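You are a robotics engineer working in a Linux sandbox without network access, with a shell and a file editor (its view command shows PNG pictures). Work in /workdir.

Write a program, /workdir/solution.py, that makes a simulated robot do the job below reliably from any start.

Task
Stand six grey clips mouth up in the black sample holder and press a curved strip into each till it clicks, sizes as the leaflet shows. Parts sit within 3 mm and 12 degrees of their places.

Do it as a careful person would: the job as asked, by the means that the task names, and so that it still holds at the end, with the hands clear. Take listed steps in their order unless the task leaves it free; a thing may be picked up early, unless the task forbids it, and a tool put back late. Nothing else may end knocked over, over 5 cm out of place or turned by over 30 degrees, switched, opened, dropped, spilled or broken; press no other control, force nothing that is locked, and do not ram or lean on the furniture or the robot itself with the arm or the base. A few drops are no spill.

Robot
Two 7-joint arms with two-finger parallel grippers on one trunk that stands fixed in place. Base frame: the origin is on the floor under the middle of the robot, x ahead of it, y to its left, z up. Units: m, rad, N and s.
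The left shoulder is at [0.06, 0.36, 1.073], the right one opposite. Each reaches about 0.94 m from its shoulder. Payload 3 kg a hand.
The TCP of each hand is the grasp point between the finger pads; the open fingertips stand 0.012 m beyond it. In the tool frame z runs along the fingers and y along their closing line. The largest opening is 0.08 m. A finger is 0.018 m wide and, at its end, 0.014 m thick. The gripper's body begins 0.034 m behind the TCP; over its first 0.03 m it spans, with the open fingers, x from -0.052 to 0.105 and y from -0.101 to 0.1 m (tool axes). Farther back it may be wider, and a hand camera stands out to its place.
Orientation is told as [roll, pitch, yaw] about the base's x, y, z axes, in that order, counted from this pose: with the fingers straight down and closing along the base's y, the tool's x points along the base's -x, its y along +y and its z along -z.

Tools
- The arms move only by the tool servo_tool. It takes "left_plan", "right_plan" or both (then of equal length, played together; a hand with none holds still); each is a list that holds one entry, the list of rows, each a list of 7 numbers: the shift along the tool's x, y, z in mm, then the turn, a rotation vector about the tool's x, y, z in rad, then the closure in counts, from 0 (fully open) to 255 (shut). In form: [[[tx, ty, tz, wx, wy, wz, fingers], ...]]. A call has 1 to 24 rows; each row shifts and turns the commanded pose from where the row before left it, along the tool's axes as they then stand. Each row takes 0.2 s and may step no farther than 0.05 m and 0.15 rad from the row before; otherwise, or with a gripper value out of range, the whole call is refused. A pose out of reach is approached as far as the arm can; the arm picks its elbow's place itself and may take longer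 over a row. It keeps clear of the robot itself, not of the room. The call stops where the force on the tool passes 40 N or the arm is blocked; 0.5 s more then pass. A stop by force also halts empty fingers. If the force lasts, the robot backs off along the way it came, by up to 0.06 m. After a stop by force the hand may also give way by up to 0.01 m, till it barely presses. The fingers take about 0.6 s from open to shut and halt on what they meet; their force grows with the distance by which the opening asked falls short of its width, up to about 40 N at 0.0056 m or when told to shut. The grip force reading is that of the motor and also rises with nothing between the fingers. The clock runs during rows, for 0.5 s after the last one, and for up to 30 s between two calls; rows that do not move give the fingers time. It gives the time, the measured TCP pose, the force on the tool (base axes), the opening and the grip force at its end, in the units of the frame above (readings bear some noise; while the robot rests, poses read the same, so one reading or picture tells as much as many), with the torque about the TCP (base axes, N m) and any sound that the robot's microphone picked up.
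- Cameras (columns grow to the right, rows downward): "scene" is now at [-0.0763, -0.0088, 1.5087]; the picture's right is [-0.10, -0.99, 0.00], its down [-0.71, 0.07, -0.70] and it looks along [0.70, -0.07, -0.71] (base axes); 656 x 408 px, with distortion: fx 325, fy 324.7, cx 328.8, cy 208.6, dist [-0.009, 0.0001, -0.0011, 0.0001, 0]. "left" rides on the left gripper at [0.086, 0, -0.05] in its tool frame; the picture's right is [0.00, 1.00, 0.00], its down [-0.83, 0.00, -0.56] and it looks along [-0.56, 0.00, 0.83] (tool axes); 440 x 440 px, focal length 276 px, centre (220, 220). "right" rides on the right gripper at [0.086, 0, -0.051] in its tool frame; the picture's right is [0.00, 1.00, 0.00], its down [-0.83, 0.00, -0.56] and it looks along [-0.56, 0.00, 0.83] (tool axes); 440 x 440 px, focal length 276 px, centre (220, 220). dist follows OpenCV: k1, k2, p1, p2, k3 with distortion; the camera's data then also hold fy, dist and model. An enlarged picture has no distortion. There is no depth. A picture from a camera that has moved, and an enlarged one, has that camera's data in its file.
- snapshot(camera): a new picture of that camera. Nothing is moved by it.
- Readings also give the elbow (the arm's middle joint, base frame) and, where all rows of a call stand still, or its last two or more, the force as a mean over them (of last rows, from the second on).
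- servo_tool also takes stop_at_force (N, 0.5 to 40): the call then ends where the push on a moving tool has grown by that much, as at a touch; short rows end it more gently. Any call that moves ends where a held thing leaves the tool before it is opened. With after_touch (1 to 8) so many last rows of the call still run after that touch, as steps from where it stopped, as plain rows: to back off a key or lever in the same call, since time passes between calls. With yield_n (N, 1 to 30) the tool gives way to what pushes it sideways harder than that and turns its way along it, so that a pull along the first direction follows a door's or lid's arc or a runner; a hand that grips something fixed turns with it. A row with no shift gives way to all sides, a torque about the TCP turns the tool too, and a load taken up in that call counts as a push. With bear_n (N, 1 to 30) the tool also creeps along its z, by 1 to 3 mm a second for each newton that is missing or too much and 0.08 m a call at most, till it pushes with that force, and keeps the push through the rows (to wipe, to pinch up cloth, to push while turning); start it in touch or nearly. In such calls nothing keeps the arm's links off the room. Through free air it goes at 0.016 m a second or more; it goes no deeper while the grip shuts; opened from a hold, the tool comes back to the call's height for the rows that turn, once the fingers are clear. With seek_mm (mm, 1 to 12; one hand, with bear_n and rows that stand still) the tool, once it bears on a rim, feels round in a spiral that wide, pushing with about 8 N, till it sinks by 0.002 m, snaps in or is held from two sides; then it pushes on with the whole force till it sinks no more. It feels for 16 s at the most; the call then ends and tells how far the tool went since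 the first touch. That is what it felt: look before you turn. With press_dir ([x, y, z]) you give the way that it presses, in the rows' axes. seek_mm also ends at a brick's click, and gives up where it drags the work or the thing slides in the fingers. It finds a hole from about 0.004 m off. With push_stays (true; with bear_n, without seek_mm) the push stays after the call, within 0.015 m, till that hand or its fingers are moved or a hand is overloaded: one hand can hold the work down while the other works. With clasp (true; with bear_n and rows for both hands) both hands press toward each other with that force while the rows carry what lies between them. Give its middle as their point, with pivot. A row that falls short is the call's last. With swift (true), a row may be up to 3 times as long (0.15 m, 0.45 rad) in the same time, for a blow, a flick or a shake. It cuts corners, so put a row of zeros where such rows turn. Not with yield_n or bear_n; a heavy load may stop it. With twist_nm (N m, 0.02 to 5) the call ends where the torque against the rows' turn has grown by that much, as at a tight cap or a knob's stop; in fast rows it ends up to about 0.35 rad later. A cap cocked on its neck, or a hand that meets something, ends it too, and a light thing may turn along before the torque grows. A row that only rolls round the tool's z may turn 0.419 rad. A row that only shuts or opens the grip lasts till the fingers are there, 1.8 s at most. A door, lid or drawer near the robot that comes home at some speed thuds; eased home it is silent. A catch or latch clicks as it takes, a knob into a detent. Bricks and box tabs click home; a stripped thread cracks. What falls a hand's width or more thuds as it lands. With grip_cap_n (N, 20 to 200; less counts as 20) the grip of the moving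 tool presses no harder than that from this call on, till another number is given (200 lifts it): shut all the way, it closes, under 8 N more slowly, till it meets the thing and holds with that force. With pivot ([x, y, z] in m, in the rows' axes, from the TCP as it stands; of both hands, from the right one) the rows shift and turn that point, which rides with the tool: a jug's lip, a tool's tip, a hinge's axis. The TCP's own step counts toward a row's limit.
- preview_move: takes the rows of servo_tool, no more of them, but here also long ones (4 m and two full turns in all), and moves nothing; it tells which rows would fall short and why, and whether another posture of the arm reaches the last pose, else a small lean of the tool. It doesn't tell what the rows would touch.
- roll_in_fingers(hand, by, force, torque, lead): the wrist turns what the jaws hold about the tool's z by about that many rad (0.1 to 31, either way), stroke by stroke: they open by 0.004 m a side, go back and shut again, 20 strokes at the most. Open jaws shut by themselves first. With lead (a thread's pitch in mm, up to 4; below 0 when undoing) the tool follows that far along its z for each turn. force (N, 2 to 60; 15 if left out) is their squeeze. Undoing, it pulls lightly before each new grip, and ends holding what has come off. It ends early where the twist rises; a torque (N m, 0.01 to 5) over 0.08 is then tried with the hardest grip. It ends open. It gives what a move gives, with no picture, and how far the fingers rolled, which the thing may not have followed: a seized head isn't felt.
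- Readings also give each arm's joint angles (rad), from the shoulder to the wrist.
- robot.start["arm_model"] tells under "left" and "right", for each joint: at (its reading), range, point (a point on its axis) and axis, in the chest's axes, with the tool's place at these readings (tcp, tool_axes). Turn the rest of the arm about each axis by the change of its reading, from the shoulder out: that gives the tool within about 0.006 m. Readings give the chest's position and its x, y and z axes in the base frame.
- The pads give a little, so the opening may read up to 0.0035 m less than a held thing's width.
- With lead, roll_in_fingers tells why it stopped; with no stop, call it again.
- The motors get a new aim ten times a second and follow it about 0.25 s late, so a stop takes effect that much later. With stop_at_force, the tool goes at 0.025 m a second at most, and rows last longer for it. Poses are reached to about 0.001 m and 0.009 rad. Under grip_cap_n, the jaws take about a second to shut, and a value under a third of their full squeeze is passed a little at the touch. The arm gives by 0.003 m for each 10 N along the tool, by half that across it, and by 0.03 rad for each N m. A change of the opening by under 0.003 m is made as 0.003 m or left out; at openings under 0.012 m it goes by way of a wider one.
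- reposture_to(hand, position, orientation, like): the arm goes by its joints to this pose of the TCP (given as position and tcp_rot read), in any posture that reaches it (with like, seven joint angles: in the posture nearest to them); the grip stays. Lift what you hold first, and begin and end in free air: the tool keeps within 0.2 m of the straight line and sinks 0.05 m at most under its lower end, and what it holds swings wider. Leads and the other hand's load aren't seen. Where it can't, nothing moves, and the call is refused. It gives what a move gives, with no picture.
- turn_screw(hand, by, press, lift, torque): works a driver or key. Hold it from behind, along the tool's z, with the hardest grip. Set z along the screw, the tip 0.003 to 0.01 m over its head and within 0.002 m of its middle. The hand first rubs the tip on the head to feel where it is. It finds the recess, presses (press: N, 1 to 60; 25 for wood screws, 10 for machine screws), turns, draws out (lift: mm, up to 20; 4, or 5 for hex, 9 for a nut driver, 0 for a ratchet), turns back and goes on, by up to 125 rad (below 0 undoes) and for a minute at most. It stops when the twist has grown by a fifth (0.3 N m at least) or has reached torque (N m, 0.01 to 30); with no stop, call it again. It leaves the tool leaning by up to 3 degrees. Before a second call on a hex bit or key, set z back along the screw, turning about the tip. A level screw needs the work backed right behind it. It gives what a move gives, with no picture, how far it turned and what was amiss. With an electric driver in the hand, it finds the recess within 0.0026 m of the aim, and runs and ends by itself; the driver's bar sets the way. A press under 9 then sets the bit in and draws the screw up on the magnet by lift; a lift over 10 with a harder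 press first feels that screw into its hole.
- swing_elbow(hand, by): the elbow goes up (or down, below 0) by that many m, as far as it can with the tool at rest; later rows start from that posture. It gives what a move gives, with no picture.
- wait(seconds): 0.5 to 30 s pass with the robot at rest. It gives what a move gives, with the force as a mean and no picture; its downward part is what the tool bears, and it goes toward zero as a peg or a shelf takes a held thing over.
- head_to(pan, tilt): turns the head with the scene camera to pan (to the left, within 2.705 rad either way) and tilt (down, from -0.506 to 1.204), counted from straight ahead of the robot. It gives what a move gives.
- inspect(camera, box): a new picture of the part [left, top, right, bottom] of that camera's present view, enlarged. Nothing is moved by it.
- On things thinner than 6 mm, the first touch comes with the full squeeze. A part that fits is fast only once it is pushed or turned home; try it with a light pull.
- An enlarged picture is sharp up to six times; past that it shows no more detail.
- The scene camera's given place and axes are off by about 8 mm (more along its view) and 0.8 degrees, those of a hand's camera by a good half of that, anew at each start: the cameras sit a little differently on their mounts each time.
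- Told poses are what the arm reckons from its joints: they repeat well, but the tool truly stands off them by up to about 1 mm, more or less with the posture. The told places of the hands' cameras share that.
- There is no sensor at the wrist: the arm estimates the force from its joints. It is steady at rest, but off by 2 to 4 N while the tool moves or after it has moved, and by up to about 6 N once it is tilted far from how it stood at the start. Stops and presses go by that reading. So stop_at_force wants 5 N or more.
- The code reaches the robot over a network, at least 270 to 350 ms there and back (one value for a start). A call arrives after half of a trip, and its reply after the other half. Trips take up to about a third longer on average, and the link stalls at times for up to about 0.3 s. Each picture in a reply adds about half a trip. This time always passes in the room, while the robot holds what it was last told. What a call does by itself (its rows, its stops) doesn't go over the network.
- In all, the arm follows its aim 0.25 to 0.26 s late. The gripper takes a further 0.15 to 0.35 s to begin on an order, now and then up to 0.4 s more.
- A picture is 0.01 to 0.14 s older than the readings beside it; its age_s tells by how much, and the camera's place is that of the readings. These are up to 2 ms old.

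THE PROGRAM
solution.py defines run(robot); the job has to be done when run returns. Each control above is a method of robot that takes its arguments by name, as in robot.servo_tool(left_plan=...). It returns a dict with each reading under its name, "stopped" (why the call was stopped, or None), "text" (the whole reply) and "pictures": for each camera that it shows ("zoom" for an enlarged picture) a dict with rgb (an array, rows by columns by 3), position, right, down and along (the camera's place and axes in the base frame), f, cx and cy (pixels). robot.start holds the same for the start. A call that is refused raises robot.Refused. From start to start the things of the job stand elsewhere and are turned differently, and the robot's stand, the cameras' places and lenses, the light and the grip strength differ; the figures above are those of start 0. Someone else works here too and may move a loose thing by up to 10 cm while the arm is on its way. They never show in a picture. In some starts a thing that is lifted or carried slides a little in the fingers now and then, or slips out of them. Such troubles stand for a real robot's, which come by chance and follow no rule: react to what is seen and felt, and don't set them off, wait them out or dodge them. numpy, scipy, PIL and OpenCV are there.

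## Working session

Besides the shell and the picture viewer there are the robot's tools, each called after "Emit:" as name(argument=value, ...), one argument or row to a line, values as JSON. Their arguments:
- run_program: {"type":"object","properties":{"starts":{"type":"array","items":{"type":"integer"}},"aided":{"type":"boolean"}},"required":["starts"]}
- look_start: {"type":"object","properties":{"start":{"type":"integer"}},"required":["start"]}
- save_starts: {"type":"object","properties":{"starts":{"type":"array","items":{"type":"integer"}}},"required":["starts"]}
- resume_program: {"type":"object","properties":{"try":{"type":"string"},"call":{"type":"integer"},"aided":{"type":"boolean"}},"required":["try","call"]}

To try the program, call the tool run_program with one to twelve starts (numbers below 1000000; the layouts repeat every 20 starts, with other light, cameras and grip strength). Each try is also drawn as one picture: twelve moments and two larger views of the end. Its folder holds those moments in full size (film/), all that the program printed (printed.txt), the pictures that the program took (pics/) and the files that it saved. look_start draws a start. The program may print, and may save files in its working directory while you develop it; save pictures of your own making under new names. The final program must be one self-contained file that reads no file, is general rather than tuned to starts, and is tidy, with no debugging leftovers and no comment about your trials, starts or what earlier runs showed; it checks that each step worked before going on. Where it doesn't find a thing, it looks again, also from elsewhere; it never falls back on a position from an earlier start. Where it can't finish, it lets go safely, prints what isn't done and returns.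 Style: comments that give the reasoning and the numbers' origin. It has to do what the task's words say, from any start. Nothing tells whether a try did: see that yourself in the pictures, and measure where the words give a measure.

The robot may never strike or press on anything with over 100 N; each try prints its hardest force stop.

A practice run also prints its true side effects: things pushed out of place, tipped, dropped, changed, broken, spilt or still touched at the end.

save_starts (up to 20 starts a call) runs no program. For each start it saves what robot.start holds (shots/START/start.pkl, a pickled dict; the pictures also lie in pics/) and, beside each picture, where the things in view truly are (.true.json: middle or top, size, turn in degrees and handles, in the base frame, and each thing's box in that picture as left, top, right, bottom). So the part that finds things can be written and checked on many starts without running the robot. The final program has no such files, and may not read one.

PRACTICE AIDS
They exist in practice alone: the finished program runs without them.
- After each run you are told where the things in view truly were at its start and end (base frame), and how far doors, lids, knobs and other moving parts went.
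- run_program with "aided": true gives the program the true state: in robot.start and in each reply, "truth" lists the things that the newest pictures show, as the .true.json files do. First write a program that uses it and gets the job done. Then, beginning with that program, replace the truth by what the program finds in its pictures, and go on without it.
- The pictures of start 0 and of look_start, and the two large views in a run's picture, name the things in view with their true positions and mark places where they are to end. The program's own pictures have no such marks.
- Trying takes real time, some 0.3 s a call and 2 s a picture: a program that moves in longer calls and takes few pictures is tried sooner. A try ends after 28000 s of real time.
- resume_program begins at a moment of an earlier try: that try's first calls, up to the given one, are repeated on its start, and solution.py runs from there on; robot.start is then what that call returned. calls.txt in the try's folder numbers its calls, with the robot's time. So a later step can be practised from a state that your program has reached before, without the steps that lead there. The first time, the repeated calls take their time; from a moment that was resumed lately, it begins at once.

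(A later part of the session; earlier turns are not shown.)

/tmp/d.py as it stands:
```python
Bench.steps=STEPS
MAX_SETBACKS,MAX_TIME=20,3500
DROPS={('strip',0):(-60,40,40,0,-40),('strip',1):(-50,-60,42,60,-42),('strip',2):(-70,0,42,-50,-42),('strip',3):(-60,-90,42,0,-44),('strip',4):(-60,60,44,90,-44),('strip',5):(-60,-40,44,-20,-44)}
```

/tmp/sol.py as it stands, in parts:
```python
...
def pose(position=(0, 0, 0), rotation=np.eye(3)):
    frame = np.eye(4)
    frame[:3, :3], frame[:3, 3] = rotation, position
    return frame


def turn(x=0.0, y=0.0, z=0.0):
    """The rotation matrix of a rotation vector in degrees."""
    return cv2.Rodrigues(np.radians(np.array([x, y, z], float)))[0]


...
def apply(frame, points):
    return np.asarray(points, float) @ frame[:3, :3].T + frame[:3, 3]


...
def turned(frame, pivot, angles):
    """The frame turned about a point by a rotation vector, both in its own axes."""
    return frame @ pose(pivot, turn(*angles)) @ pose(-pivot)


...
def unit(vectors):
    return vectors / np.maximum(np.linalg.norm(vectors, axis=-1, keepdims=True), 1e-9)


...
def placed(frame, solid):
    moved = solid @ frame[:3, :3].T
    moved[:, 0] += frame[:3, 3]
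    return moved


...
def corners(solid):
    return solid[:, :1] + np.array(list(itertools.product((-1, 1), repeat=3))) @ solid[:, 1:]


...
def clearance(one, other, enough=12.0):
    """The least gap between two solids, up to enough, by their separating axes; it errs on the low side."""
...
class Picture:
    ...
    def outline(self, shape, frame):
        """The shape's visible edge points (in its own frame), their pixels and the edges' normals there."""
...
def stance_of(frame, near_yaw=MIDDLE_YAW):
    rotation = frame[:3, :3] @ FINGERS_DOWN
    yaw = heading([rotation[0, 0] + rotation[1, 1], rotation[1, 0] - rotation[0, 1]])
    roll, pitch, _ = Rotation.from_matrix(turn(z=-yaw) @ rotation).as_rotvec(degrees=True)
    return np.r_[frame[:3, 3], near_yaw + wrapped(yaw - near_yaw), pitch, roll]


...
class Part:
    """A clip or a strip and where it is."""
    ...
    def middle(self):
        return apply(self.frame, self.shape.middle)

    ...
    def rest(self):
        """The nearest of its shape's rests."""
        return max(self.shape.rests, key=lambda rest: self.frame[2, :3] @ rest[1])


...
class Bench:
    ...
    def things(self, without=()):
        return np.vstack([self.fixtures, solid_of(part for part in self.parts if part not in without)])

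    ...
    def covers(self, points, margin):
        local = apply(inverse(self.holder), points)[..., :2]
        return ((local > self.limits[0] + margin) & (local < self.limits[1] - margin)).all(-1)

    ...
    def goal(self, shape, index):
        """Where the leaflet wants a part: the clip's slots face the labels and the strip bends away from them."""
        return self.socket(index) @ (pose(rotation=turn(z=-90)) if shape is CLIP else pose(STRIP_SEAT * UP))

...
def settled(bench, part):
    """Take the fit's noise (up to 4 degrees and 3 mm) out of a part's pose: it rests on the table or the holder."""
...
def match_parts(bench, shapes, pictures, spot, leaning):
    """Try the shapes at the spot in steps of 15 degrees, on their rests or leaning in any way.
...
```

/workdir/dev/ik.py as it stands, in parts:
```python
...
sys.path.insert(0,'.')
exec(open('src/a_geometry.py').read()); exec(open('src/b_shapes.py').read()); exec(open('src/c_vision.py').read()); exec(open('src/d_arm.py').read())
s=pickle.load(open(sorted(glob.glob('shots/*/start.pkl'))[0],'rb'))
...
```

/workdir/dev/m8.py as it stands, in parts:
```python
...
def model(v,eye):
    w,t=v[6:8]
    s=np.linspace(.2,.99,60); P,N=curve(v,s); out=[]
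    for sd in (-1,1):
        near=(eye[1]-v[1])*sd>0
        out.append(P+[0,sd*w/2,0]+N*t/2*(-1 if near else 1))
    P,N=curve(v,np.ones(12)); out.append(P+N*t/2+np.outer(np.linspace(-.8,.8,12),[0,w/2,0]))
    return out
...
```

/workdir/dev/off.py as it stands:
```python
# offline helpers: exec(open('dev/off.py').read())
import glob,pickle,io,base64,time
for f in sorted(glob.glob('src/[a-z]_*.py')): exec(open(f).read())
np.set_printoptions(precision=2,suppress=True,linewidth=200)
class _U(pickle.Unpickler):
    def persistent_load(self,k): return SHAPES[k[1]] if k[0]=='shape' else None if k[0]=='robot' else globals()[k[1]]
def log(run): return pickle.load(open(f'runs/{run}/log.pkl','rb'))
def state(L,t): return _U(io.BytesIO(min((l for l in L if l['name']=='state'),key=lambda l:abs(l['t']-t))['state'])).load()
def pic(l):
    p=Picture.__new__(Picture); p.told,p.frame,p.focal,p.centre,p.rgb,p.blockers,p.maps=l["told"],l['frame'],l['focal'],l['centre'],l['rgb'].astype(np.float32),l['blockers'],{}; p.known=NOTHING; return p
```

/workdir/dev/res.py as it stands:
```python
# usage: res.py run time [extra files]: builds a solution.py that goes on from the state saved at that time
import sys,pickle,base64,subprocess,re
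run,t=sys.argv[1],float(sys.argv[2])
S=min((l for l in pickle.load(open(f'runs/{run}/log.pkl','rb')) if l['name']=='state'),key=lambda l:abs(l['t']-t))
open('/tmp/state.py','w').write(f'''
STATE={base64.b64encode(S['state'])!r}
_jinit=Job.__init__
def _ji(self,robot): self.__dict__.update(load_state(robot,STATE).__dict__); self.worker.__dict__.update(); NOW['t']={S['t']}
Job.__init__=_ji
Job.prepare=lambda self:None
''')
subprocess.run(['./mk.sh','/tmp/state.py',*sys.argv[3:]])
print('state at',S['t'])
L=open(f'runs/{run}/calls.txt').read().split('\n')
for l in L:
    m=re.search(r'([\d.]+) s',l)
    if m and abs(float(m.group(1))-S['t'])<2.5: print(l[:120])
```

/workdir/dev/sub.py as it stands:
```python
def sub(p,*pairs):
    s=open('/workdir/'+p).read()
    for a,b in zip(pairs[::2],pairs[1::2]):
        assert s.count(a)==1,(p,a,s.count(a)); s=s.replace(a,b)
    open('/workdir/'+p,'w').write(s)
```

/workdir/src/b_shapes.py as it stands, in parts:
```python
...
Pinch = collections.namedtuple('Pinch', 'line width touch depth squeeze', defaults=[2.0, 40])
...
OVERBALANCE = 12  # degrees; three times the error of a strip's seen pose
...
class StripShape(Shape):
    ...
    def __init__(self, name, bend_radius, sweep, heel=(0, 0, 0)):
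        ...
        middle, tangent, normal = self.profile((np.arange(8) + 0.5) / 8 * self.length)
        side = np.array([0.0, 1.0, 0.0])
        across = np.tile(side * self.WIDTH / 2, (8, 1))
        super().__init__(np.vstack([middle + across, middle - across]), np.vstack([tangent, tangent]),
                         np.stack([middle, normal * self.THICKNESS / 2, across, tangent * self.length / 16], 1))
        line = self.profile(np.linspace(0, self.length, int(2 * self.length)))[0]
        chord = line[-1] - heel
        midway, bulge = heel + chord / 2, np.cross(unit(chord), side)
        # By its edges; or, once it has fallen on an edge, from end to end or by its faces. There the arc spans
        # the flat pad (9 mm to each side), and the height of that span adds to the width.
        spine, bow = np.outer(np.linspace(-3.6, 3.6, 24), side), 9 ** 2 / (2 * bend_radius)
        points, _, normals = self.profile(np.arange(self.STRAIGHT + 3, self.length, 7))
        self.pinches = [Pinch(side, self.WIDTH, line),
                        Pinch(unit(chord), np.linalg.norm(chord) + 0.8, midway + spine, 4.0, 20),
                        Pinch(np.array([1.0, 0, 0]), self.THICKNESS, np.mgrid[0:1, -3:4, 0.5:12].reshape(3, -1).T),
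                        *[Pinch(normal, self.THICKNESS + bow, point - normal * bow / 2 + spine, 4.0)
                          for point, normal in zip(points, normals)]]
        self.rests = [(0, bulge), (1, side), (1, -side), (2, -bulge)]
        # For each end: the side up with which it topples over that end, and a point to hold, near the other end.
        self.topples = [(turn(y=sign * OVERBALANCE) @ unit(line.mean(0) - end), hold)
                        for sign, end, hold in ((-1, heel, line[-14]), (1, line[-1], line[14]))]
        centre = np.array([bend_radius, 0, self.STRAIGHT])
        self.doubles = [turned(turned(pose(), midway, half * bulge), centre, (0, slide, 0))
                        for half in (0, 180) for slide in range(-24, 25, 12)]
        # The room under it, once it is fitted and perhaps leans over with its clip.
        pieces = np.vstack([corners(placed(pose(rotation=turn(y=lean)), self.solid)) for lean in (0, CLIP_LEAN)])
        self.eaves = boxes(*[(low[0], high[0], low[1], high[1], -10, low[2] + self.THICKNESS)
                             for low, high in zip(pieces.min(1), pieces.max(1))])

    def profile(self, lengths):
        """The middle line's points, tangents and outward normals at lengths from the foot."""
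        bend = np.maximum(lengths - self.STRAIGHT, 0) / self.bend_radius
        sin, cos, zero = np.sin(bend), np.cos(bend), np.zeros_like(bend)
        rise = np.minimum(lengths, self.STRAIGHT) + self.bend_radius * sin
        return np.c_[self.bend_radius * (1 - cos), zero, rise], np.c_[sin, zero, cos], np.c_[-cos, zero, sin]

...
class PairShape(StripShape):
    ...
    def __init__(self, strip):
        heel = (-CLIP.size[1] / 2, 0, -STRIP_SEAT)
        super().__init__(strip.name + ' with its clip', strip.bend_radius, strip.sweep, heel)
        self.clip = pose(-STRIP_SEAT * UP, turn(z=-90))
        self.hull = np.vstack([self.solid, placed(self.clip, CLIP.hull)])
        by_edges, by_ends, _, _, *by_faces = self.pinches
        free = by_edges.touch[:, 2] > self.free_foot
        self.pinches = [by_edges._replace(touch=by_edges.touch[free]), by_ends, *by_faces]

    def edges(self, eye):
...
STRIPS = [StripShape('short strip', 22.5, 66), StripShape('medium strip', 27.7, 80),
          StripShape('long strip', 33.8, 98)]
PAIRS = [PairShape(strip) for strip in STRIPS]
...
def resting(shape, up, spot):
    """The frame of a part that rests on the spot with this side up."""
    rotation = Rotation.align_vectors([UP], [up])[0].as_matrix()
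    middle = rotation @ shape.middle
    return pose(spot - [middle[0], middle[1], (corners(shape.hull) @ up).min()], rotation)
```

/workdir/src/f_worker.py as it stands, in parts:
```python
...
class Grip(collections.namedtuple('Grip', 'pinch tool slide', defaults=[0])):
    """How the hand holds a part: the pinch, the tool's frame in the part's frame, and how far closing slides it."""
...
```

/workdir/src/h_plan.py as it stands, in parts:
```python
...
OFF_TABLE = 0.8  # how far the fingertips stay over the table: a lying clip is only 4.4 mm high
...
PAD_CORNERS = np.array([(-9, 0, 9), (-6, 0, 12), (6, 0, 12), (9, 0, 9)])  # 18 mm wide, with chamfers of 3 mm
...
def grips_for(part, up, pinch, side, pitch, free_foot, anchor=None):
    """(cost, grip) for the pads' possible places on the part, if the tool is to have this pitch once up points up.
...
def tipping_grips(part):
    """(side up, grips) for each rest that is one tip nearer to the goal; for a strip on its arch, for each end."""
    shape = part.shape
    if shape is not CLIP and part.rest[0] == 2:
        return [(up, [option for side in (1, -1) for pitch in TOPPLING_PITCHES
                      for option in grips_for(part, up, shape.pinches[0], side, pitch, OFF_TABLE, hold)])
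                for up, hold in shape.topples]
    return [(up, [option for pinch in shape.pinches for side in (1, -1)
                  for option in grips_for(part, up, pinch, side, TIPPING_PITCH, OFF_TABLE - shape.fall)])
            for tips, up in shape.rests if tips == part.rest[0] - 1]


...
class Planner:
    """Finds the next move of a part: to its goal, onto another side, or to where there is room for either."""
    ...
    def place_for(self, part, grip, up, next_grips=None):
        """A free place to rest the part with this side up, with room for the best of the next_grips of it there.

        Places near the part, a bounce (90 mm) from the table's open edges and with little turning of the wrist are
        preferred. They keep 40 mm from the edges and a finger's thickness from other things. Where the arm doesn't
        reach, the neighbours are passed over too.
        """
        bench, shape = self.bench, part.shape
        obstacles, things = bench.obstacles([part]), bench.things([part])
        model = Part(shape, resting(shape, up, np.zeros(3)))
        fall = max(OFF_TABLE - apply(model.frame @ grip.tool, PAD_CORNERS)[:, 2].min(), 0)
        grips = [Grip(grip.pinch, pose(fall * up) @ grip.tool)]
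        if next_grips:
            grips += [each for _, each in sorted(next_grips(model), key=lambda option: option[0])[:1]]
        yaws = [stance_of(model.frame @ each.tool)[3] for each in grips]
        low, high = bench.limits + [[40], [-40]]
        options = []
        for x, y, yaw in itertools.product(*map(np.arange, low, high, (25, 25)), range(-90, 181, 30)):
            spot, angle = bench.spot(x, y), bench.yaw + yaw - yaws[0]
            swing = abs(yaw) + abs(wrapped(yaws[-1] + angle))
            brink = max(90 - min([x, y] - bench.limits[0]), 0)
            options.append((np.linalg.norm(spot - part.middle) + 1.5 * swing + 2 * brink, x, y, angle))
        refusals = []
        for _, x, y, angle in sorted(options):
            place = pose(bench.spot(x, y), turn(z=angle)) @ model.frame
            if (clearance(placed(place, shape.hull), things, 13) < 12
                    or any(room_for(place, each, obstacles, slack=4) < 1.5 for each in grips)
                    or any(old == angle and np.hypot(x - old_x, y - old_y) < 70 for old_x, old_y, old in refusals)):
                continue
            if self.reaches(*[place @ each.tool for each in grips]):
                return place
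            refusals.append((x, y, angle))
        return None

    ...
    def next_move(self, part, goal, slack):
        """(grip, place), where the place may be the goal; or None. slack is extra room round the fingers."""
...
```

```bash
cd /workdir; cat src/c_vision.py
```

```text
# ---------------------------------------------------------------------------
# Pictures, and fitting shapes to their edges
# ---------------------------------------------------------------------------

GAMMA = 2.6  # undoing this tone curve puts a blurred edge's steepest point on the true edge

# A fit's support is the share of its edge points that the pictures show: about 0.85 on a thing, 0.25 by chance.
GLIMPSED = 0.45  # enough for a part that is expected there, in one picture and in the fingers' shade
SEEN = 0.55      # halfway between chance and truth
FOUND = 0.65     # needed in a search, where many tries raise what chance can reach
SURE = 0.78      # further tries would not do much better

Match = collections.namedtuple('Match', 'evidence support shape frame')


class Picture:
    """A picture and its camera's frame.

    blockers is the solid that may stand in its view. A search passes over what the solid known covers.
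    """

    def __init__(self, shot, mount=np.zeros(6), blockers=NOTHING):
        axes = Rotation.from_matrix(np.column_stack([shot['right'], shot['down'], shot['along']]))
        self.told = pose(1000 * np.array(shot['position']), axes.as_matrix())
        self.frame = nudged(self.told, mount)
        self.focal, self.centre = shot['f'], np.array([shot['cx'], shot['cy']]) - 0.5
        self.rgb = np.asarray(shot['rgb'], np.float32)
        self.blockers, self.known, self.maps = blockers, NOTHING, {}

    @property
    def eye(self):
        return self.frame[:3, 3]

    def project(self, points, frame=None):
        local = apply(inverse(self.frame if frame is None else frame), points)
        return self.centre + self.focal * local[..., :2] / np.maximum(local[..., 2:], 1.0)

    def rays(self, pixels):
        flat = (np.asarray(pixels, float) - self.centre) / self.focal
        return np.concatenate([flat, np.ones_like(flat[..., :1])], -1) @ self.frame[:3, :3].T

    def on_plane(self, pixels, height):
        """Where the pixels' rays meet the level plane at this height."""
        rays = self.rays(pixels)
        return self.eye + rays * (height - self.eye[2]) / rays[..., 2:]

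    def contains(self, pixels, margin):
        return ((pixels >= margin) & (pixels < np.array(self.rgb.shape[1::-1]) - margin)).all(-1)

    def sample(self, pixels):
        pixels = pixels.astype(np.float32)
        return cv2.remap(self.rgb, pixels[..., 0], pixels[..., 1], cv2.INTER_CUBIC,
                         borderMode=cv2.BORDER_REPLICATE)

    def covered_by(self, solid):
        mask = np.zeros(self.rgb.shape[:2], np.uint8)
        for pixels in np.round(self.project(corners(solid))).astype(np.int32):
            cv2.fillConvexPoly(mask, cv2.convexHull(pixels), 1)
        return mask > 0

    def outline(self, shape, frame):
        """The shape's visible edge points (in its own frame), their pixels and the edges' normals there."""
        points, tangents = shape.edges(apply(inverse(frame), self.eye))
        world = apply(frame, points)
        pixels = self.project(world)
        seen = self.contains(pixels, 4) & in_sight(world, self.eye, self.blockers)
        along = unit(self.project(apply(frame, points + 0.1 * tangents)) - pixels)
        return points[seen], pixels[seen], np.c_[-along[:, 1], along[:, 0]][seen]

    def find_edges(self, pixels, normals, reach):
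        """The offset along each normal to the likeliest edge within reach, and its slope in grey levels a pixel."""
        if not len(pixels):
            return np.zeros(0), np.zeros(0)
        offsets = np.arange(-np.ceil(reach) - 2.5, np.ceil(reach) + 2.6, 0.5)
        line = pixels[:, None] + offsets[:, None] * normals[:, None]
        sideways = np.c_[-normals[:, 1], normals[:, 0]][:, None]
        profile = np.maximum(sum(self.sample(line + k * sideways) for k in (-1.5, -0.5, 0.5, 1.5)) / 4, 1)
        slope = np.linalg.norm(profile[:, 2:] - profile[:, :-2], axis=2) / np.sqrt(3)
        offsets, rows = offsets[1:-1], np.arange(len(pixels))[:, None]
        peak = (slope >= np.roll(slope, 1, 1)) & (slope >= np.roll(slope, -1, 1)) & (abs(offsets) <= reach)
        merit = peak * np.sqrt(slope) * np.exp(-(offsets / reach) ** 2)
        best = np.clip(np.argmax(merit, 1), 3, len(offsets) - 4)[:, None]
        # The edge's exact place is the centroid of the slope's crest in linear light.
        light = (profile / 255) ** GAMMA
        crest = (light[:, 2:] - light[:, :-2])[rows, best + np.arange(-3, 4)]
        crest = (crest * crest[:, 3:4] / (light[rows, best + 1] + 0.01)).sum(2)
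        crest = np.maximum(crest - 0.4 * crest.max(1, keepdims=True), 0) + 1e-12
        found = (crest * offsets[best + np.arange(-3, 4)]).sum(1) / crest.sum(1)
        return found, (slope * peak)[rows, best][:, 0]


def near_sight_line(solid, point, camera, radius):
    """Those boxes of the solid that can hide anything within radius of the point."""
    along = np.linspace(point, camera[:3, 3], 40)
    return solid[(abs(box_coordinates(along, grown(solid, radius + 5))) < 1).all(0).any(1)]


def blobs(mask):
    """The pixels (column, row) of each connected patch of the mask, largest first."""
    count, labels = cv2.connectedComponents(mask.astype(np.uint8))
    order = np.argsort(-np.bincount(labels.ravel(), minlength=count)[1:])[:40] + 1
    return [np.argwhere(labels == label)[:, ::-1] for label in order]


def opened(mask, size):
    """The mask without what is thinner than size pixels."""
    disc = cv2.getStructuringElement(cv2.MORPH_ELLIPSE, (size, size))
    return cv2.morphologyEx(mask.astype(np.uint8), cv2.MORPH_OPEN, disc) > 0


def fit(shape, frame, pictures, spread, reaches=(6, 4, 2.5, 2)):
    """Move the shape from the frame onto the pictures' edges, looking for them within ever fewer pixels.

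    The spread tells how far the frame may be off, along and about its own axes.
    """
    change = np.zeros(6)
    for reach in reaches:
        matches = []
        for picture in pictures:
            points, pixels, normals = picture.outline(shape, nudged(frame, change))
            offsets, slopes = picture.find_edges(pixels, normals, reach)
            good = slopes > 2.5  # grey levels a pixel: above the grain
            matches.append((picture, points[good], (pixels + offsets[:, None] * normals)[good], normals[good]))
        if sum(len(match[1]) for match in matches) < 12:
            break

        def residuals(values):
            place = nudged(frame, values)
            return np.concatenate([((picture.project(apply(place, points)) - found) * normals).sum(1)
                                   for picture, points, found, normals in matches])

        change = robust_solve(residuals, change, spread, 0.5, rounds=2)
    return nudged(frame, change)


def edge_hits(shape, frame, pictures):
    """For each of the shape's visible edge points, how surely (0 to 1) the pictures show it within a pixel."""
    hits = []
    for picture in pictures:
        _, pixels, normals = picture.outline(shape, frame)
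        offsets, slopes = picture.find_edges(pixels, normals, 2)
        hits.append(np.clip(slopes / 3 - 0.5, 0, 1) * (abs(offsets) < 1))
    return np.concatenate(hits)


def support(hits):
    """The share of hits; fewer than 20 points prove little."""
    return hits.sum() / max(len(hits), 20)


def evidence(hits):
    """Hits less misses, which ranks shapes that show more or fewer edges."""
    return (hits - SEEN).sum()


def edge_maps(picture, shrink):
    """Edge strength across each of eight directions. All that is well above the grain (3) counts alike."""
    if shrink not in picture.maps:
        small = cv2.GaussianBlur(cv2.resize(picture.rgb, None, fx=1 / shrink, fy=1 / shrink,
                                            interpolation=cv2.INTER_AREA), (0, 0), 0.6)
        dx, dy = (cv2.Sobel(small, -1, *order, scale=1 / 8) for order in ((1, 0), (0, 1)))
        across = np.array([np.sqrt(((dx * np.cos(angle) + dy * np.sin(angle)) ** 2).mean(2))
                           for angle in np.arange(8) * np.pi / 8], np.float32)
        along = np.roll(across, 4, axis=0)
        new = cv2.resize(np.float32(~picture.covered_by(picture.known)), small.shape[1::-1])
        picture.maps[shrink] = new * (across ** 2 - along ** 2) / (across ** 2 + along ** 2 + 3.0 ** 2)
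    return picture.maps[shrink]


def lenient(picture, shrink):
    """A copy of the picture for guesses that are up to 10 degrees off: an edge also counts a pixel to each side.

    It counts less where edges crowd within 2 mm (6 pixels), as on the sockets and labels, since anything fits there.
    """
    view, wide = copy.copy(picture), [cv2.dilate(each, np.ones((3, 3))) for each in edge_maps(picture, shrink)]
    view.maps = {shrink: np.array([each - 0.7 * cv2.GaussianBlur(np.maximum(each, 0), (0, 0), 6) for each in wide])}
    return view


def search(shape, frames, pictures, radius, shrink=2):
    """Slide each frame's outline over the pictures by up to radius mm. Gives the moved frames, best first.

    A frame goes where the pictures' lines of sight meet. With one picture it keeps its height.
    """
    middles = np.array([apply(frame, shape.middle) for frame in frames])
    scores, pulls = np.zeros(len(frames)), np.zeros((len(frames), 3))
    stiffness = np.tile(0.01 * np.outer(UP, UP), (len(frames), 1, 1))
    for picture in pictures:
        span = int(radius * picture.focal / np.linalg.norm(middles[0] - picture.eye) / shrink) + 1
        maps = np.pad(edge_maps(picture, shrink), ((0, 0), (span, span + 1), (span, span + 1)))
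        windows = np.lib.stride_tricks.sliding_window_view(maps, (2 * span + 1,) * 2, axis=(1, 2))
        for index, (frame, middle) in enumerate(zip(frames, middles)):
            _, pixels, normals = picture.outline(shape, frame)
            column, row = np.round((pixels + 0.5) / shrink - 0.5).astype(int).T
            direction = np.round(np.arctan2(normals[:, 1], normals[:, 0]) * 8 / np.pi).astype(int) % 8
            matches = windows[direction, row, column].sum(0) / np.sqrt(max(len(pixels), 20))
            shift = (np.array(np.unravel_index(np.argmax(matches), matches.shape))[::-1] - span) * shrink
            ray = unit(picture.rays(picture.project(middle) + shift))
            across = np.eye(3) - np.outer(ray, ray)
            scores[index] += matches.max()
            stiffness[index] += across
            pulls[index] += across @ (picture.eye - middle)
    moves = np.linalg.solve(stiffness, pulls[..., None])[..., 0]
    return [pose(moves[index]) @ frames[index] for index in np.argsort(-scores)]


def locate(shape, frames, pictures, radius, spread, tries=1, shrink=2):
    """Search from these frames and fit the best few. Gives the best one's support and frame."""
    fits = [fit(shape, frame, pictures, spread) for frame in search(shape, frames, pictures, radius, shrink)[:tries]]
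    return max(((support(edge_hits(shape, frame, pictures)), frame) for frame in fits), key=lambda found: found[0])


def tied(picture, shape, frame, radius=3):
    """A copy of the picture, its camera shifted so that it shows the shape at this frame."""
    seen = fit(shape, search(shape, [frame], [picture], radius)[0], [picture], [2, 2, 2, 0.01, 0.01, 0.01], (5, 3, 2))
    view = copy.copy(picture)
    view.frame = pose((frame - seen)[:3, 3]) @ picture.frame
    return view


def slid(frame, point, eye, rise):
    """The frame moved along the line of sight to a point, so that it rises by this much and looks the same."""
    return pose((point - eye) * rise / (point - eye)[2]) @ frame


def recognise(shape, frames, pictures, radius, slack, tries=1):
    """Like locate, for pictures from several stances, which the arm's error sets a mm or two apart.

    So each picture is tied to the shape, and only the turn (by about slack degrees) has to suit them all.
    Gives a Match for each try, at the mean of the places that the pictures tell.
    """
    ways = unit(np.array([way for way in itertools.product((0, -1, 1), repeat=3) if np.count_nonzero(way) != 2]))
    matches = []
    for frame in search(shape, frames, pictures, radius, shrink=3)[:tries]:
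        for step in (0.9, 0.6, 0.4):  # fitting only catches a turn of under 5 degrees, so climb there first
            nearby = [turned(frame, shape.middle, step * slack * way) for way in ways]
            frame = search(shape, nearby, pictures, 3, shrink=3)[0]
        for reaches in ((8, 6, 4), (4, 2.5, 2)):
            views = [tied(picture, shape, frame) for picture in pictures]
            frame = fit(shape, frame, views, [1, 1, 1, slack, slack, slack], reaches)
        hits = edge_hits(shape, frame, views)
        shift = np.mean([picture.eye - view.eye for picture, view in zip(pictures, views)], axis=0)
        matches.append(Match(evidence(hits), support(hits), shape, pose(shift) @ frame))
    return matches
```

```bash
cd /workdir; tail -30 runs/070_start128/printed.txt | cut -c1-250; cat > /tmp/a.py <<'E'
exec(open('dev/off.py').read())
L=log('070_start128')
J=state(L,951); B=J.bench
B.parts=[p for p in B.parts]
E=[l for l in L if l['name']=='examine' and 940<l['t']<951]
P=[pic(l) for l in E]
spot=np.array([481.6,-107.3,B.height+8])
M=match_parts(B,STRIPS[1:2],P,spot,False)
for m in sorted(M,key=lambda m:-m.evidence)[:6]:
    p=Part(m.shape,m.frame); print(round(m.evidence),round(m.support,2),p.middle,'bottom',round(p.bottom-B.height,1),m.frame[2,:3]@p.rest[1], 'clear',clearance(p.solid,B.fixtures))
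m=max(M,key=lambda m:m.evidence)
ims=[]
for p in P:
    im=p.rgb.astype(np.uint8).copy()
    for x,y in p.outline(m.shape,m.frame)[1]: cv2.circle(im,(int(x),int(y)),1,(255,0,0),-1)
    ims.append(cv2.resize(im,(700,700)))
cv2.imwrite('pics/m.png',np.hstack(ims)[...,::-1])
E
python3 /tmp/a.py
```

```text
Setback with the short strip for place 1: injected
Setback with the short strip for place 2: there is no free way for the hand
Setback with the medium strip for place 3: injected
Setback with the medium strip for place 4: injected
Setback with the medium strip for place 4: no medium strip is found that the hand can take
Setback with the medium strip for place 4: no medium strip is found that the hand can take
Setback with the medium strip for place 4: no medium strip is found that the hand can take
Setback with the medium strip for place 4: no medium strip is found that the hand can take
Setback with the medium strip for place 4: no medium strip is found that the hand can take
Setback with the medium strip for place 4: no medium strip is found that the hand can take
Setback with the medium strip for place 4: no medium strip is found that the hand can take
Setback with the medium strip for place 4: no medium strip is found that the hand can take
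Setback with the medium strip for place 4: no medium strip is found that the hand can take
Setback with the medium strip for place 4: no medium strip is found that the hand can take
Setback with the medium strip for place 4: no medium strip is found that the hand can take
Setback with the medium strip for place 4: no medium strip is found that the hand can take
Setback with the medium strip for place 4: no medium strip is found that the hand can take
Setback with the medium strip for place 4: no medium strip is found that the hand can take
179 0.94 [ 475.6  -108.87  743.1 ] bottom 1.4 0.999868617612056 clear -1.1716027256116903
178 0.95 [ 475.6  -108.86  743.1 ] bottom 1.4 0.9998665955013156 clear -1.1753567023725036
177 0.95 [ 475.73 -108.8   742.84] bottom 1.2 0.9998885704524126 clear -1.4016597279727203
174 0.95 [ 475.7  -108.82  742.9 ] bottom 1.2 0.9998751628038117 clear -1.3483883606255223
153 0.9 [ 475.24 -109.29  744.01] bottom 1.9 0.9997166889246848 clear -0.39825131133675473
76 0.72 [ 473.05 -109.11  742.62] bottom -1.9 0.9905563147999558 clear -1.6699618364060997
```

View /workdir/pics/m.png

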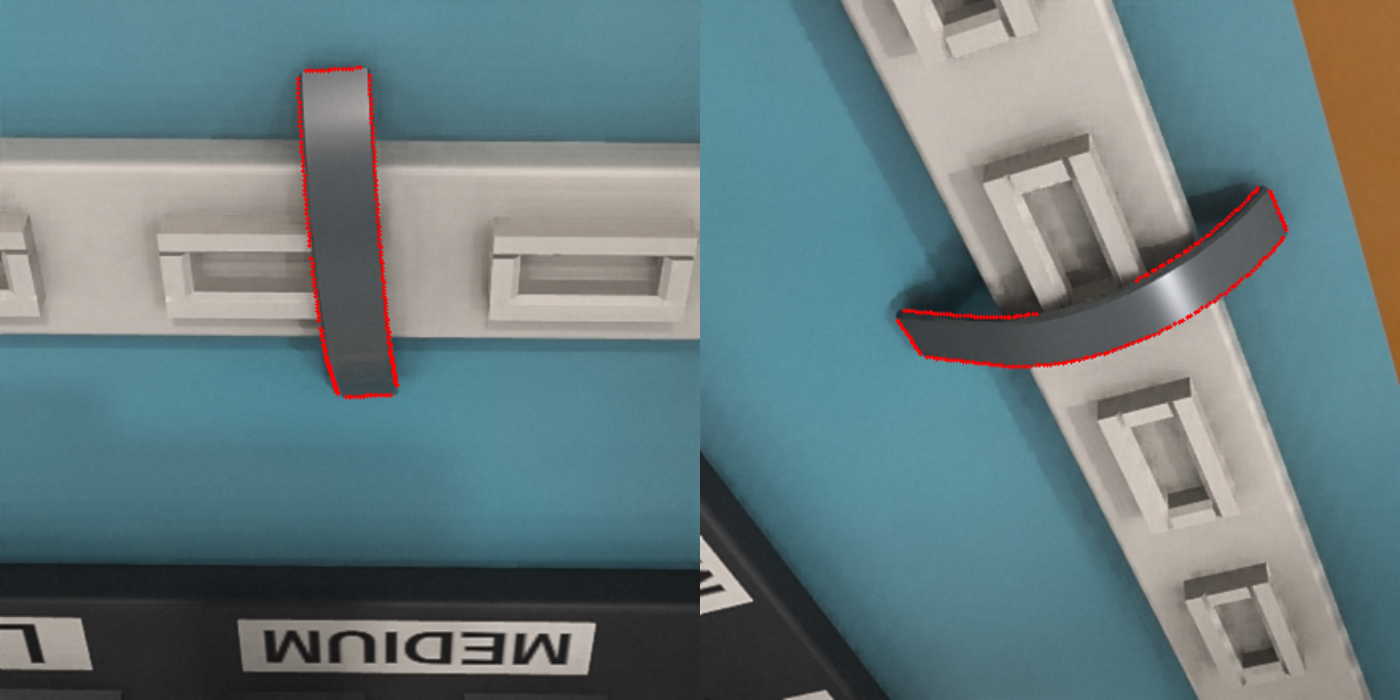

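```bash
cd /workdir; awk '$1+0>405 && $1+0<485' runs/070_start128/out.txt | cut -c1-220 | head -70
```

```text
 405.1   press  foot [0.07 0.79 2.82] F [-4.4 -2.4 18. ] pitch -8.1 
 406.2 HEARD snap
 406.2   press  foot [0.05 0.59 1.32] F [-5.4 -4.5 20.2] pitch -8.1 
 406.2 push_down -> True F=[-5.4 -4.5 20.2] foot z 1.3 (0.0s)
 406.2 push_down -> True F=[-5.4 -4.5 20.2] foot z 1.3 (0.0s)
 410.8 seen_fitted -> True short strip 0 q=0.84 [ 0.91  0.28  0.   -0.22 -1.83  0.06] (0.0s)
 410.8 == STEP short strip 1
 410.8 unreachable [445. -56. 869. 180.   2.   0.]
 410.8 unreachable [445. -54. 869. 210.   2.   0.]
 410.8 unreachable [ 445. -131.  869.  180.    2.    0.]
 410.8 unreachable [445.  21. 869. 210.   2.   0.]
 410.8 unreachable [ 445. -157.  869.  150.    2.    0.]
 410.8 unreachable [ 445. -232.  869.  150.    2.    0.]
 410.8 unreachable [ 445. -307.  869.  150.    2.    0.]
 410.8 unreachable [445. -56. 869. 180.   2.   0.]
 410.8 unreachable [445. -54. 869. 210.   2.   0.]
 410.8 unreachable [445. -82. 869. 150.   2.   0.]
 410.8 unreachable [ 445. -131.  869.  180.    2.    0.]
 410.8 unreachable [445.  21. 869. 210.   2.   0.]
 410.8 unreachable [ 445. -157.  869.  150.    2.    0.]
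 410.8 unreachable [ 445. -232.  869.  150.    2.    0.]
 410.8 unreachable [ 445. -307.  869.  150.    2.    0.]
 410.8 unreachable [445. -56. 869. 180.   2.   0.]
 410.8 unreachable [445. -54. 869. 210.   2.   0.]
 410.8 unreachable [ 445. -107.  869.  150.    2.    0.]
 410.8 unreachable [ 445. -131.  869.  180.    2.    0.]
 410.8 unreachable [445.  21. 869. 210.   2.   0.]
 410.8 unreachable [ 445. -182.  869.  150.    2.    0.]
 410.8 unreachable [ 445. -257.  869.  150.    2.    0.]
 410.8 unreachable [ 445. -332.  869.  150.    2.    0.]
 410.8 unreachable [450.  23. 869. 210. -36.   0.]
 410.8 unreachable [450.  23. 869. 210. -36.   0.]
 410.8 unreachable [450.  23. 869. 210. -36.   0.]
 410.8 unreachable [430. -56. 869.  -0. -76.   0.]
 410.8 unreachable [ 430. -131.  869.   -0.  -76.    0.]
 410.8 unreachable [432. -62. 869.  30. -76.  -0.]
 410.8 unreachable [432.  13. 869.  30. -76.  -0.]
 410.8 unreachable [ 432. -150.  869.  -30.  -76.   -0.]
 410.8 unreachable [ 432. -225.  869.  -30.  -76.   -0.]
 410.8 next_move -> short strip at [506.67 -61.68 744.87] up=[ 0.95 -0.01 -0.3 ] yaw=172 slack 0.0: w=7.4 pick [495.9  -60.45 754.   174.47  33.35   0.88] to [ 431.61 -299.8   763.12  -30.06  -76.     -0.  ] (13.5s)
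 446.0 align -> [ 0.52 -0.26 -0.03] (0.0s)
 448.0 STOP right [495.3 -64.1 755.6] [-2.6  0.  -1.9]  the force on the tool changed by as much as was asked; the comma
 448.0 lower -> 14.4/16.0 F=[-2.6  0.  -1.9] (0.0s)
 450.8 pick -> q=0.92 [507.31 -65.21 744.87] w=6.6 dev [-0.1   0.   -2.02  0.   -0.24  0.  ] j [0.759, 0.534, -0.178, 2.238, -1.772, 0.302, -0.698] (0.1s)
 450.8 carry short strip tip height 35 legs [3, 2]
 450.8 SETBACK there is no free way for the hand q 0.92
 454.9 carry short strip tip height 32 legs [3, 1]
 460.4 STOP right [ 503.1 -193.4  783.2] [-1.5 -0.3  1.1] : the held thing left the tool; the commanded pose is now the mea
 460.4 SETBACK the right arm was stopped: stopped in row 21 (right hand): the held thing left the tool; the commanded pose is now the measured one q 0.92
 461.8 == STEP short strip 1
 467.4 read_row -> [None, None] (1.6s)
 467.4 read_rack -> [('l', -10), ('m', -82), ('l', -118), ('s', -9), ('m', -190)] (1.6s)
 472.1 grey_patches -> 2 (0.3s)
 481.9 examine -> [ 501.12 -179.28  744.17] => short strip at [ 502.8  -178.13  744.85] up=[ 0.95 -0.01 -0.31] yaw=53 q=0.90/125 rival 66 n=2 (3.1s)
 481.9 next_move -> short strip at [ 502.8  -178.13  744.85] up=[ 0.95 -0.01 -0.31] yaw=53 slack 1.5: NONE (4.2s)
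 481.9 next_move -> short strip at [ 502.8  -178.13  744.85] up=[ 0.95 -0.01 -0.31] yaw=53 slack 0: w=7.4 pick [ 510.22 -167.77  754.4   234.76  -10.63   -0.47] to [ 478.8  -255.95  753.4    -0.06  -15.      0.  ] (1.1s)
```

```bash
cd /workdir; sed -n 80,140p dev/wrap.py; sed -n 60,100p dev/dbg.py
```

```text
_fo=Arm.follow
def fo(self,*a,**k):
    import sys
    r=_fo(self,*a,**k)
    if sys._getframe(1).f_code.co_name=='feel': say('  feel',foot(JOB[-1].worker),'roll %.1f'%self.stance[5],'F',self.force,'STOPPED' if r else '')
    return r
Arm.follow=fo
trace(Job,'enter_clip',after=lambda r,j,m,roll:(r,j.arm.close_up(m[:3,3],14) and ''))
_sh=Arm.shift
def sh(self,*a,**k):
    import sys
    r=_sh(self,*a,**k)
    if sys._getframe(1).f_code.co_name=='push_down': say('  press',foot(JOB[-1].worker),'F',self.force,'pitch %.1f'%self.stance[4],'STOPPED' if r else '')
    return r
Arm.shift=sh
trace(Arm,'swing_elbow',after=lambda r,a,h:(h,a.reply['right_joint angles']))
_ro=Worker.routes
def ro(self,goal):
    for r in _ro(self,goal):
        if self.part: say('carry',self.part.shape.name,'tip height %.0f'%(max(s[2] for s in sum(r,[]))-self.bench.height-12),'legs',[len(l) for l in r])
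        yield r
Worker.routes=ro
trace(Worker,'sink',after=lambda r,w,p,wd:(r,wd,(w.held_frame-p)[:3,3]))
    try: return _go(self,*stances,**k)
    finally:
        if abs(self.stance-stances[-1]).max()>2.5: say('OFF',self.stance,'want',stances[-1],self.reply[self.side+'_joint angles'],self.opening,self.reply['text'][-200:].replace('\n',' ') if self.reply['stopped'] is None else '')
Arm.go=_g
_ar=Arm.arrives
def _arr(self,*stances,**k):
    r=_ar(self,*stances,**k)
    if not r: say('SHORT by',self.stance-stances[-1],'want',stances[-1],self.reply[self.side+'_joint angles'])
    return r
Arm.arrives=_arr
```

```bash
cd /workdir/dev; cat > /tmp/e.py <<'E'
from sub import sub
sub('src/b_shapes.py',
'''        # By its edges; or, once it has fallen on an edge, from end to end or by its faces. There the arc spans
        # the flat pad (9 mm to each side), and the height of that span adds to the width.
        spine, bow = np.outer(np.linspace(-3.6, 3.6, 24), side), 9 ** 2 / (2 * bend_radius)
        points, _, normals = self.profile(np.arange(self.STRAIGHT + 3, self.length, 7))
        self.pinches = [Pinch(side, self.WIDTH, line),
                        Pinch(unit(chord), np.linalg.norm(chord) + 0.8, midway + spine, 4.0, 20),
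                        Pinch(np.array([1.0, 0, 0]), self.THICKNESS, np.mgrid[0:1, -3:4, 0.5:12].reshape(3, -1).T),
                        *[Pinch(normal, self.THICKNESS + bow, point - normal * bow / 2 + spine, 4.0)
                          for point, normal in zip(points, normals)]]
        self.rests = [(0, bulge), (1, side), (1, -side), (2, -bulge)]
        # For each end: the side up with which it topples over that end, and a point to hold, near the other end.
        self.topples = [(turn(y=sign * OVERBALANCE) @ unit(line.mean(0) - end), hold)
                        for sign, end, hold in ((-1, heel, line[-14]), (1, line[-1], line[14]))]
''',
'''        # By its edges, anywhere or within 14 mm of one end; or, once it has fallen on an edge, from end to end or by
        # its faces. There the arc spans the flat pad (9 mm to each side), and that span's height adds to the width.
        spine, bow = np.outer(np.linspace(-3.6, 3.6, 24), side), 9 ** 2 / (2 * bend_radius)
        points, _, normals = self.profile(np.arange(self.STRAIGHT + 3, self.length, 7))
        by_edges, by_tip, by_foot = (Pinch(side, self.WIDTH, touch) for touch in (line, line[-28:], line[:28]))
        self.pinches = [by_edges, by_tip, by_foot,
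                        Pinch(unit(chord), np.linalg.norm(chord) + 0.8, midway + spine, 4.0, 20),
                        Pinch(np.array([1.0, 0, 0]), self.THICKNESS, np.mgrid[0:1, -3:4, 0.5:12].reshape(3, -1).T),
                        *[Pinch(normal, self.THICKNESS + bow, point - normal * bow / 2 + spine, 4.0)
                          for point, normal in zip(points, normals)]]
        self.rests = [(0, bulge), (1, side), (1, -side), (2, -bulge)]
        # For each end: the side up with which it topples over that end, and the pinch at the other end.
        self.topples = [(turn(y=sign * OVERBALANCE) @ unit(line.mean(0) - end), pinch)
                        for sign, end, pinch in ((-1, heel, by_tip), (1, line[-1], by_foot))]
''',
'''        by_edges, by_ends, _, _, *by_faces = self.pinches
        free = by_edges.touch[:, 2] > self.free_foot
        self.pinches = [by_edges._replace(touch=by_edges.touch[free]), by_ends, *by_faces]
''',
'''        by_edges, by_tip, _, by_ends, _, _, *by_faces = self.pinches
        free = by_edges.touch[:, 2] > self.free_foot
        self.pinches = [by_edges._replace(touch=by_edges.touch[free]), by_tip, by_ends, *by_faces]
        self.topples = self.topples[:1]
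''',
'''    return pose(spot - [middle[0], middle[1], (corners(shape.hull) @ up).min()], rotation)
''',
'''    return pose(spot - [middle[0], middle[1], (corners(shape.hull) @ up).min()], rotation)


def toppling(shape, up):
    """How a part that is let go with this side up moves in its own frame: off its rests, it falls onto the first."""
    if any(np.allclose(up, rest) for _, rest in shape.rests):
        return pose()
    points = corners(shape.hull).reshape(-1, 3)
    swing = Rotation.align_vectors([up], [shape.rests[0][1]])[0].as_rotvec(degrees=True)
    return turned(pose(), points[(points @ up).argmin()], swing)
''')
sub('src/h_plan.py',
'''                      for option in grips_for(part, up, shape.pinches[0], side, pitch, OFF_TABLE, hold)])
                for up, hold in shape.topples]
''',
'''                      for option in grips_for(part, up, pinch, side, pitch, OFF_TABLE)])
                for up, pinch in shape.topples]
''',
'''        model = Part(shape, resting(shape, up, np.zeros(3)))
        fall = max(OFF_TABLE - apply(model.frame @ grip.tool, PAD_CORNERS)[:, 2].min(), 0)
        grips = [Grip(grip.pinch, pose(fall * up) @ grip.tool)]
        if next_grips:
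            grips += [each for _, each in sorted(next_grips(model), key=lambda option: option[0])[:1]]
        yaws = [stance_of(model.frame @ each.tool)[3] for each in grips]
''',
'''        model, topple = resting(shape, up, np.zeros(3)), toppling(shape, up)
        hull = np.vstack([shape.hull, placed(topple, shape.hull)])
        fall = max(OFF_TABLE - apply(model @ grip.tool, PAD_CORNERS)[:, 2].min(), 0)
        grips = [Grip(grip.pinch, pose(fall * up) @ grip.tool)]
        if next_grips:
            best = sorted(next_grips(Part(shape, model @ topple)), key=lambda option: option[0])[:1]
            grips += [Grip(each.pinch, topple @ each.tool) for _, each in best]
        yaws = [stance_of(model @ each.tool)[3] for each in grips]
''',
'''turn(z=angle)) @ model.frame
            if (clearance(placed(place, shape.hull), things, 13) < 12
''',
'''turn(z=angle)) @ model
            if (clearance(placed(place, hull), things, 13) < 12
''')
E
PYTHONPATH=. python3 /tmp/e.py; cd ..; cat > /tmp/a.py <<'E'
exec(open('dev/off.py').read())
L=log('070_start128')
J=state(L,951); B=J.bench
for s in STRIPS+PAIRS:
    for up,p in s.topples:
        m=resting(s,up,np.zeros(3)); f=m@toppling(s,up); P=Part(s,f)
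        print(s.name,up,'landed up',f[2,:3]@s.rests[0][1],'bottom',round(P.bottom,1),P.middle, len(tipping_grips(Part(s,resting(s,s.rests[3][1],np.zeros(3))))[0][1]))
class A:
    def reaches(self,st): return all(-100<s[3]<200 for s in st)
Pl=Planner(A(),B)
E=[l for l in L if l['name']=='examine' and 940<l['t']<951]
M=match_parts(B,STRIPS[1:2],[pic(l) for l in E],np.array([481.6,-107.3,B.height+8]),False)
m=max(M,key=lambda m:m.evidence); part=settled(B,Part(m.shape,m.frame)); B.parts.append(part)
for sl in (1.5,0):
    t=time.time(); r=Pl.next_move(part,B.goal(part.shape,3),sl)
    print(r and (r[0].pinch.width,stance_of(part.frame@r[0].tool),stance_of(r[1]@r[0].tool)),time.time()-t)
part=Part(STRIPS[1],None)
J=state(L,882.5); B=J.bench; Pl=Planner(A(),B)
for s in STRIPS:
  for yaw in (0,64,170):
    part=Part(s,pose([515,-191,B.height],turn(z=yaw))@resting(s,s.rests[3][1],np.zeros(3))); B.parts.append(part)
    t=time.time(); r=Pl.next_move(part,B.goal(part.shape,3),1.5); B.parts.pop()
    print(s.name,yaw,r and (r[0].pinch.width,stance_of(part.frame@r[0].tool),stance_of(r[1]@r[0].tool),Part(s,r[1]@toppling(s,r[1][2,:3])).middle),round(time.time()-t,1))
E
python3 /tmp/a.py
```

```text
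short strip [-0.03  0.    1.  ] landed up 1.0000000000000002 bottom 0.0 [12.01  0.    1.78] 37
short strip [-0.73  0.   -0.68] landed up 1.0 bottom -1.1 [-11.03   0.     0.65] 37
medium strip [0.06 0.   1.  ] landed up 1.0000000000000002 bottom -1.0 [14.    0.    1.43] 146
medium strip [-0.85  0.   -0.53] landed up 1.0 bottom -1.1 [-13.62   0.     1.38] 146
long strip [0.17 0.   0.99] landed up 1.0000000000000002 bottom -0.9 [17.43  0.    2.72] 218
long strip [-0.95  0.   -0.32] landed up 1.0000000000000002 bottom -1.0 [-16.88   0.     2.62] 218
short strip with its clip [0.07 0.   1.  ] landed up 1.0000000000000002 bottom -4.0 [12.98  0.    0.44] 42
medium strip with its clip [0.13 0.   0.99] landed up 0.9999999999999998 bottom -3.7 [15.77  0.    1.28] 125
long strip with its clip [0.22 0.   0.98] landed up 1.0 bottom -3.3 [19.23  0.    2.68] 200
(7.4, array([ 499.63, -107.08,  752.88,  184.25,   -0.  ,    0.  ]), array([ 468.11, -280.94,  752.88,   -0.06,    0.  ,   -0.  ])) 7.13023567199707
(7.4, array([ 499.63, -107.08,  752.88,  184.25,   -0.  ,    0.  ]), array([ 468.11, -280.94,  752.88,   -0.06,    0.  ,   -0.  ])) 4.613597869873047
short strip 0 (7.4, array([ 502.7 , -191.  ,  753.25,  180.  ,   44.12,   -0.  ]), array([ 431.31, -174.55,  763.71,  -30.06,  -70.  ,    0.  ]), array([ 431.91, -174.9 ,  740.95])) 2.2
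short strip 64 (np.float64(35.98513458852696), array([ 509.02, -187.86,  755.63,  154.  ,  -15.  ,   -0.  ]), array([ 492.44, -249.21,  755.63,   89.94,  -15.  ,    0.  ]), array([ 492.23, -255.97,  744.84])) 3.3
short strip 170 (7.4, array([ 502.3 , -188.76,  753.53,  170.  ,   44.51,   -0.  ]), array([ 429.07, -155.9 ,  763.8 ,   -0.06,  -70.  ,   -0.  ]), array([ 431.3 , -155.9 ,  739.82])) 9.2
medium strip 0 (7.4, array([ 497.99, -191.  ,  753.32,  180.  ,   46.99,   -0.  ]), array([ 431.31, -224.58,  773.24,  -30.06,  -70.  ,    0.  ]), array([ 430.14, -223.9 ,  740.6 ])) 4.2
medium strip 64 (np.float64(46.262107009226895), array([ 513.72, -190.06,  761.03,  -26.  ,   30.  ,   -0.  ]), array([ 490.62, -305.69,  761.03,   -0.06,   30.  ,   -0.  ]), array([ 492.18, -305.97,  747.79])) 8.9
medium strip 170 (7.4, array([ 499.02, -188.18,  755.  ,  170.  ,   47.44,   -0.  ]), array([430.48,  12.16, 771.3 ,  29.94, -70.  ,   0.  ]), array([430.7 ,  12.29, 740.55])) 2.9
long strip 0 (7.4, array([ 491.82, -191.  ,  758.72,  180.  ,   44.43,   -0.  ]), array([ 427.55, -222.4 ,  783.8 ,  -30.06,  -76.  ,   -0.  ]), array([ 427.17, -222.19,  741.89])) 5.4
long strip 64 (7.4, array([ 504.03, -213.49,  759.6 ,   64.  ,   -0.  ,   -0.  ]), array([ 495.57, -243.46,  759.6 ,  -30.06,   -0.  ,    0.  ]), array([ 517.23, -255.99,  752.63])) 7.0
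long strip 170 (7.4, array([ 493.39, -187.19,  759.69,  170.  ,   44.92,   -0.  ]), array([427.48,  10.43, 781.53,  29.94, -76.  ,  -0.  ]), array([427.88,  10.66, 741.79])) 7.5
```

```bash
cd /workdir/dev; cat > /tmp/e.py <<'E'
from sub import sub
sub('src/h_plan.py',
'''        preferred. They keep 40 mm from the edges and a finger's thickness from other things. Where the arm doesn't
        reach, the neighbours are passed over too.
''',
'''        preferred. The part's middle keeps 40 mm from the edges; all of it, also once it has toppled, keeps a finger's
        thickness from them and from other things. Where the arm doesn't reach, the neighbours are passed over too.
''',
'''            if (clearance(placed(place, hull), things, 13) < 12
''',
'''            if (clearance(placed(place, hull), things, 13) < 12 or not bench.covers(corners(placed(place, hull)), 14).all()
''',
'''            place = pose(bench.spot(x, y), turn(z=angle)) @ model
            if (clearance(placed(place, hull), things, 13) < 12 or not bench.covers(corners(placed(place, hull)), 14).all()
''',
'''            place = pose(bench.spot(x, y), turn(z=angle)) @ model
            solid = placed(place, hull)
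            if (clearance(solid, things, 13) < 12 or not bench.covers(corners(solid), 12).all()
''')
E
PYTHONPATH=. python3 /tmp/e.py; cd ..; python3 /tmp/a.py | tail -9;  python3 dev/res.py 069_start128 320.1 dev/x_drop.py /tmp/d.py
```

```text
short strip 0 (7.4, array([ 502.7 , -191.  ,  753.25,  180.  ,   44.12,   -0.  ]), array([ 431.31, -174.55,  763.71,  -30.06,  -70.  ,    0.  ]), array([ 431.91, -174.9 ,  740.95])) 2.1
short strip 64 (np.float64(35.98513458852696), array([ 509.02, -187.86,  755.63,  154.  ,  -15.  ,   -0.  ]), array([ 492.44, -249.21,  755.63,   89.94,  -15.  ,    0.  ]), array([ 492.23, -255.97,  744.84])) 3.3
short strip 170 (7.4, array([ 502.3 , -188.76,  753.53,  170.  ,   44.51,   -0.  ]), array([ 430.78, -224.28,  763.8 ,  -30.06,  -70.  ,   -0.  ]), array([ 432.71, -225.39,  739.82])) 9.3
medium strip 0 (7.4, array([ 499.74, -191.  ,  752.85,    0.  ,    0.  ,    0.  ]), array([ 451.95, -280.92,  752.85,   -0.06,    0.  ,   -0.  ]), array([ 467.21, -280.94,  747.79])) 13.9
medium strip 64 (np.float64(46.262107009226895), array([ 513.72, -190.06,  761.03,  -26.  ,   30.  ,   -0.  ]), array([ 490.62, -305.69,  761.03,   -0.06,   30.  ,   -0.  ]), array([ 492.18, -305.97,  747.79])) 6.4
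medium strip 170 (7.4, array([ 504.24, -189.1 ,  752.55,  170.  ,    0.  ,   -0.  ]), array([ 478.13, -280.95,  752.55,   -0.06,    0.  ,   -0.  ]), array([ 467.21, -280.94,  747.79])) 12.7
long strip 0 (7.4, array([ 495.2 , -191.  ,  758.52,    0.  ,   15.  ,    0.  ]), array([ 500.09, -246.07,  758.52,  -30.06,   15.  ,    0.  ]), array([ 517.23, -255.99,  752.63])) 15.9
long strip 64 (7.4, array([ 504.03, -213.49,  759.6 ,   64.  ,   -0.  ,   -0.  ]), array([ 495.57, -243.46,  759.6 ,  -30.06,   -0.  ,    0.  ]), array([ 517.23, -255.99,  752.63])) 11.4
long strip 170 (7.4, array([ 504.2 , -189.1 ,  752.48,  170.  ,   -0.  ,    0.  ]), array([ 526.72, -261.48,  752.48,  -30.06,   -0.  ,    0.  ]), array([ 517.23, -255.99,  752.63])) 16.3
state at 320.1
241 318.7 s servo_tool
242 320.1 s servo_tool
243 320.4 s inspect
244 320.9 s preview_move
245 321.2 s preview_move
```

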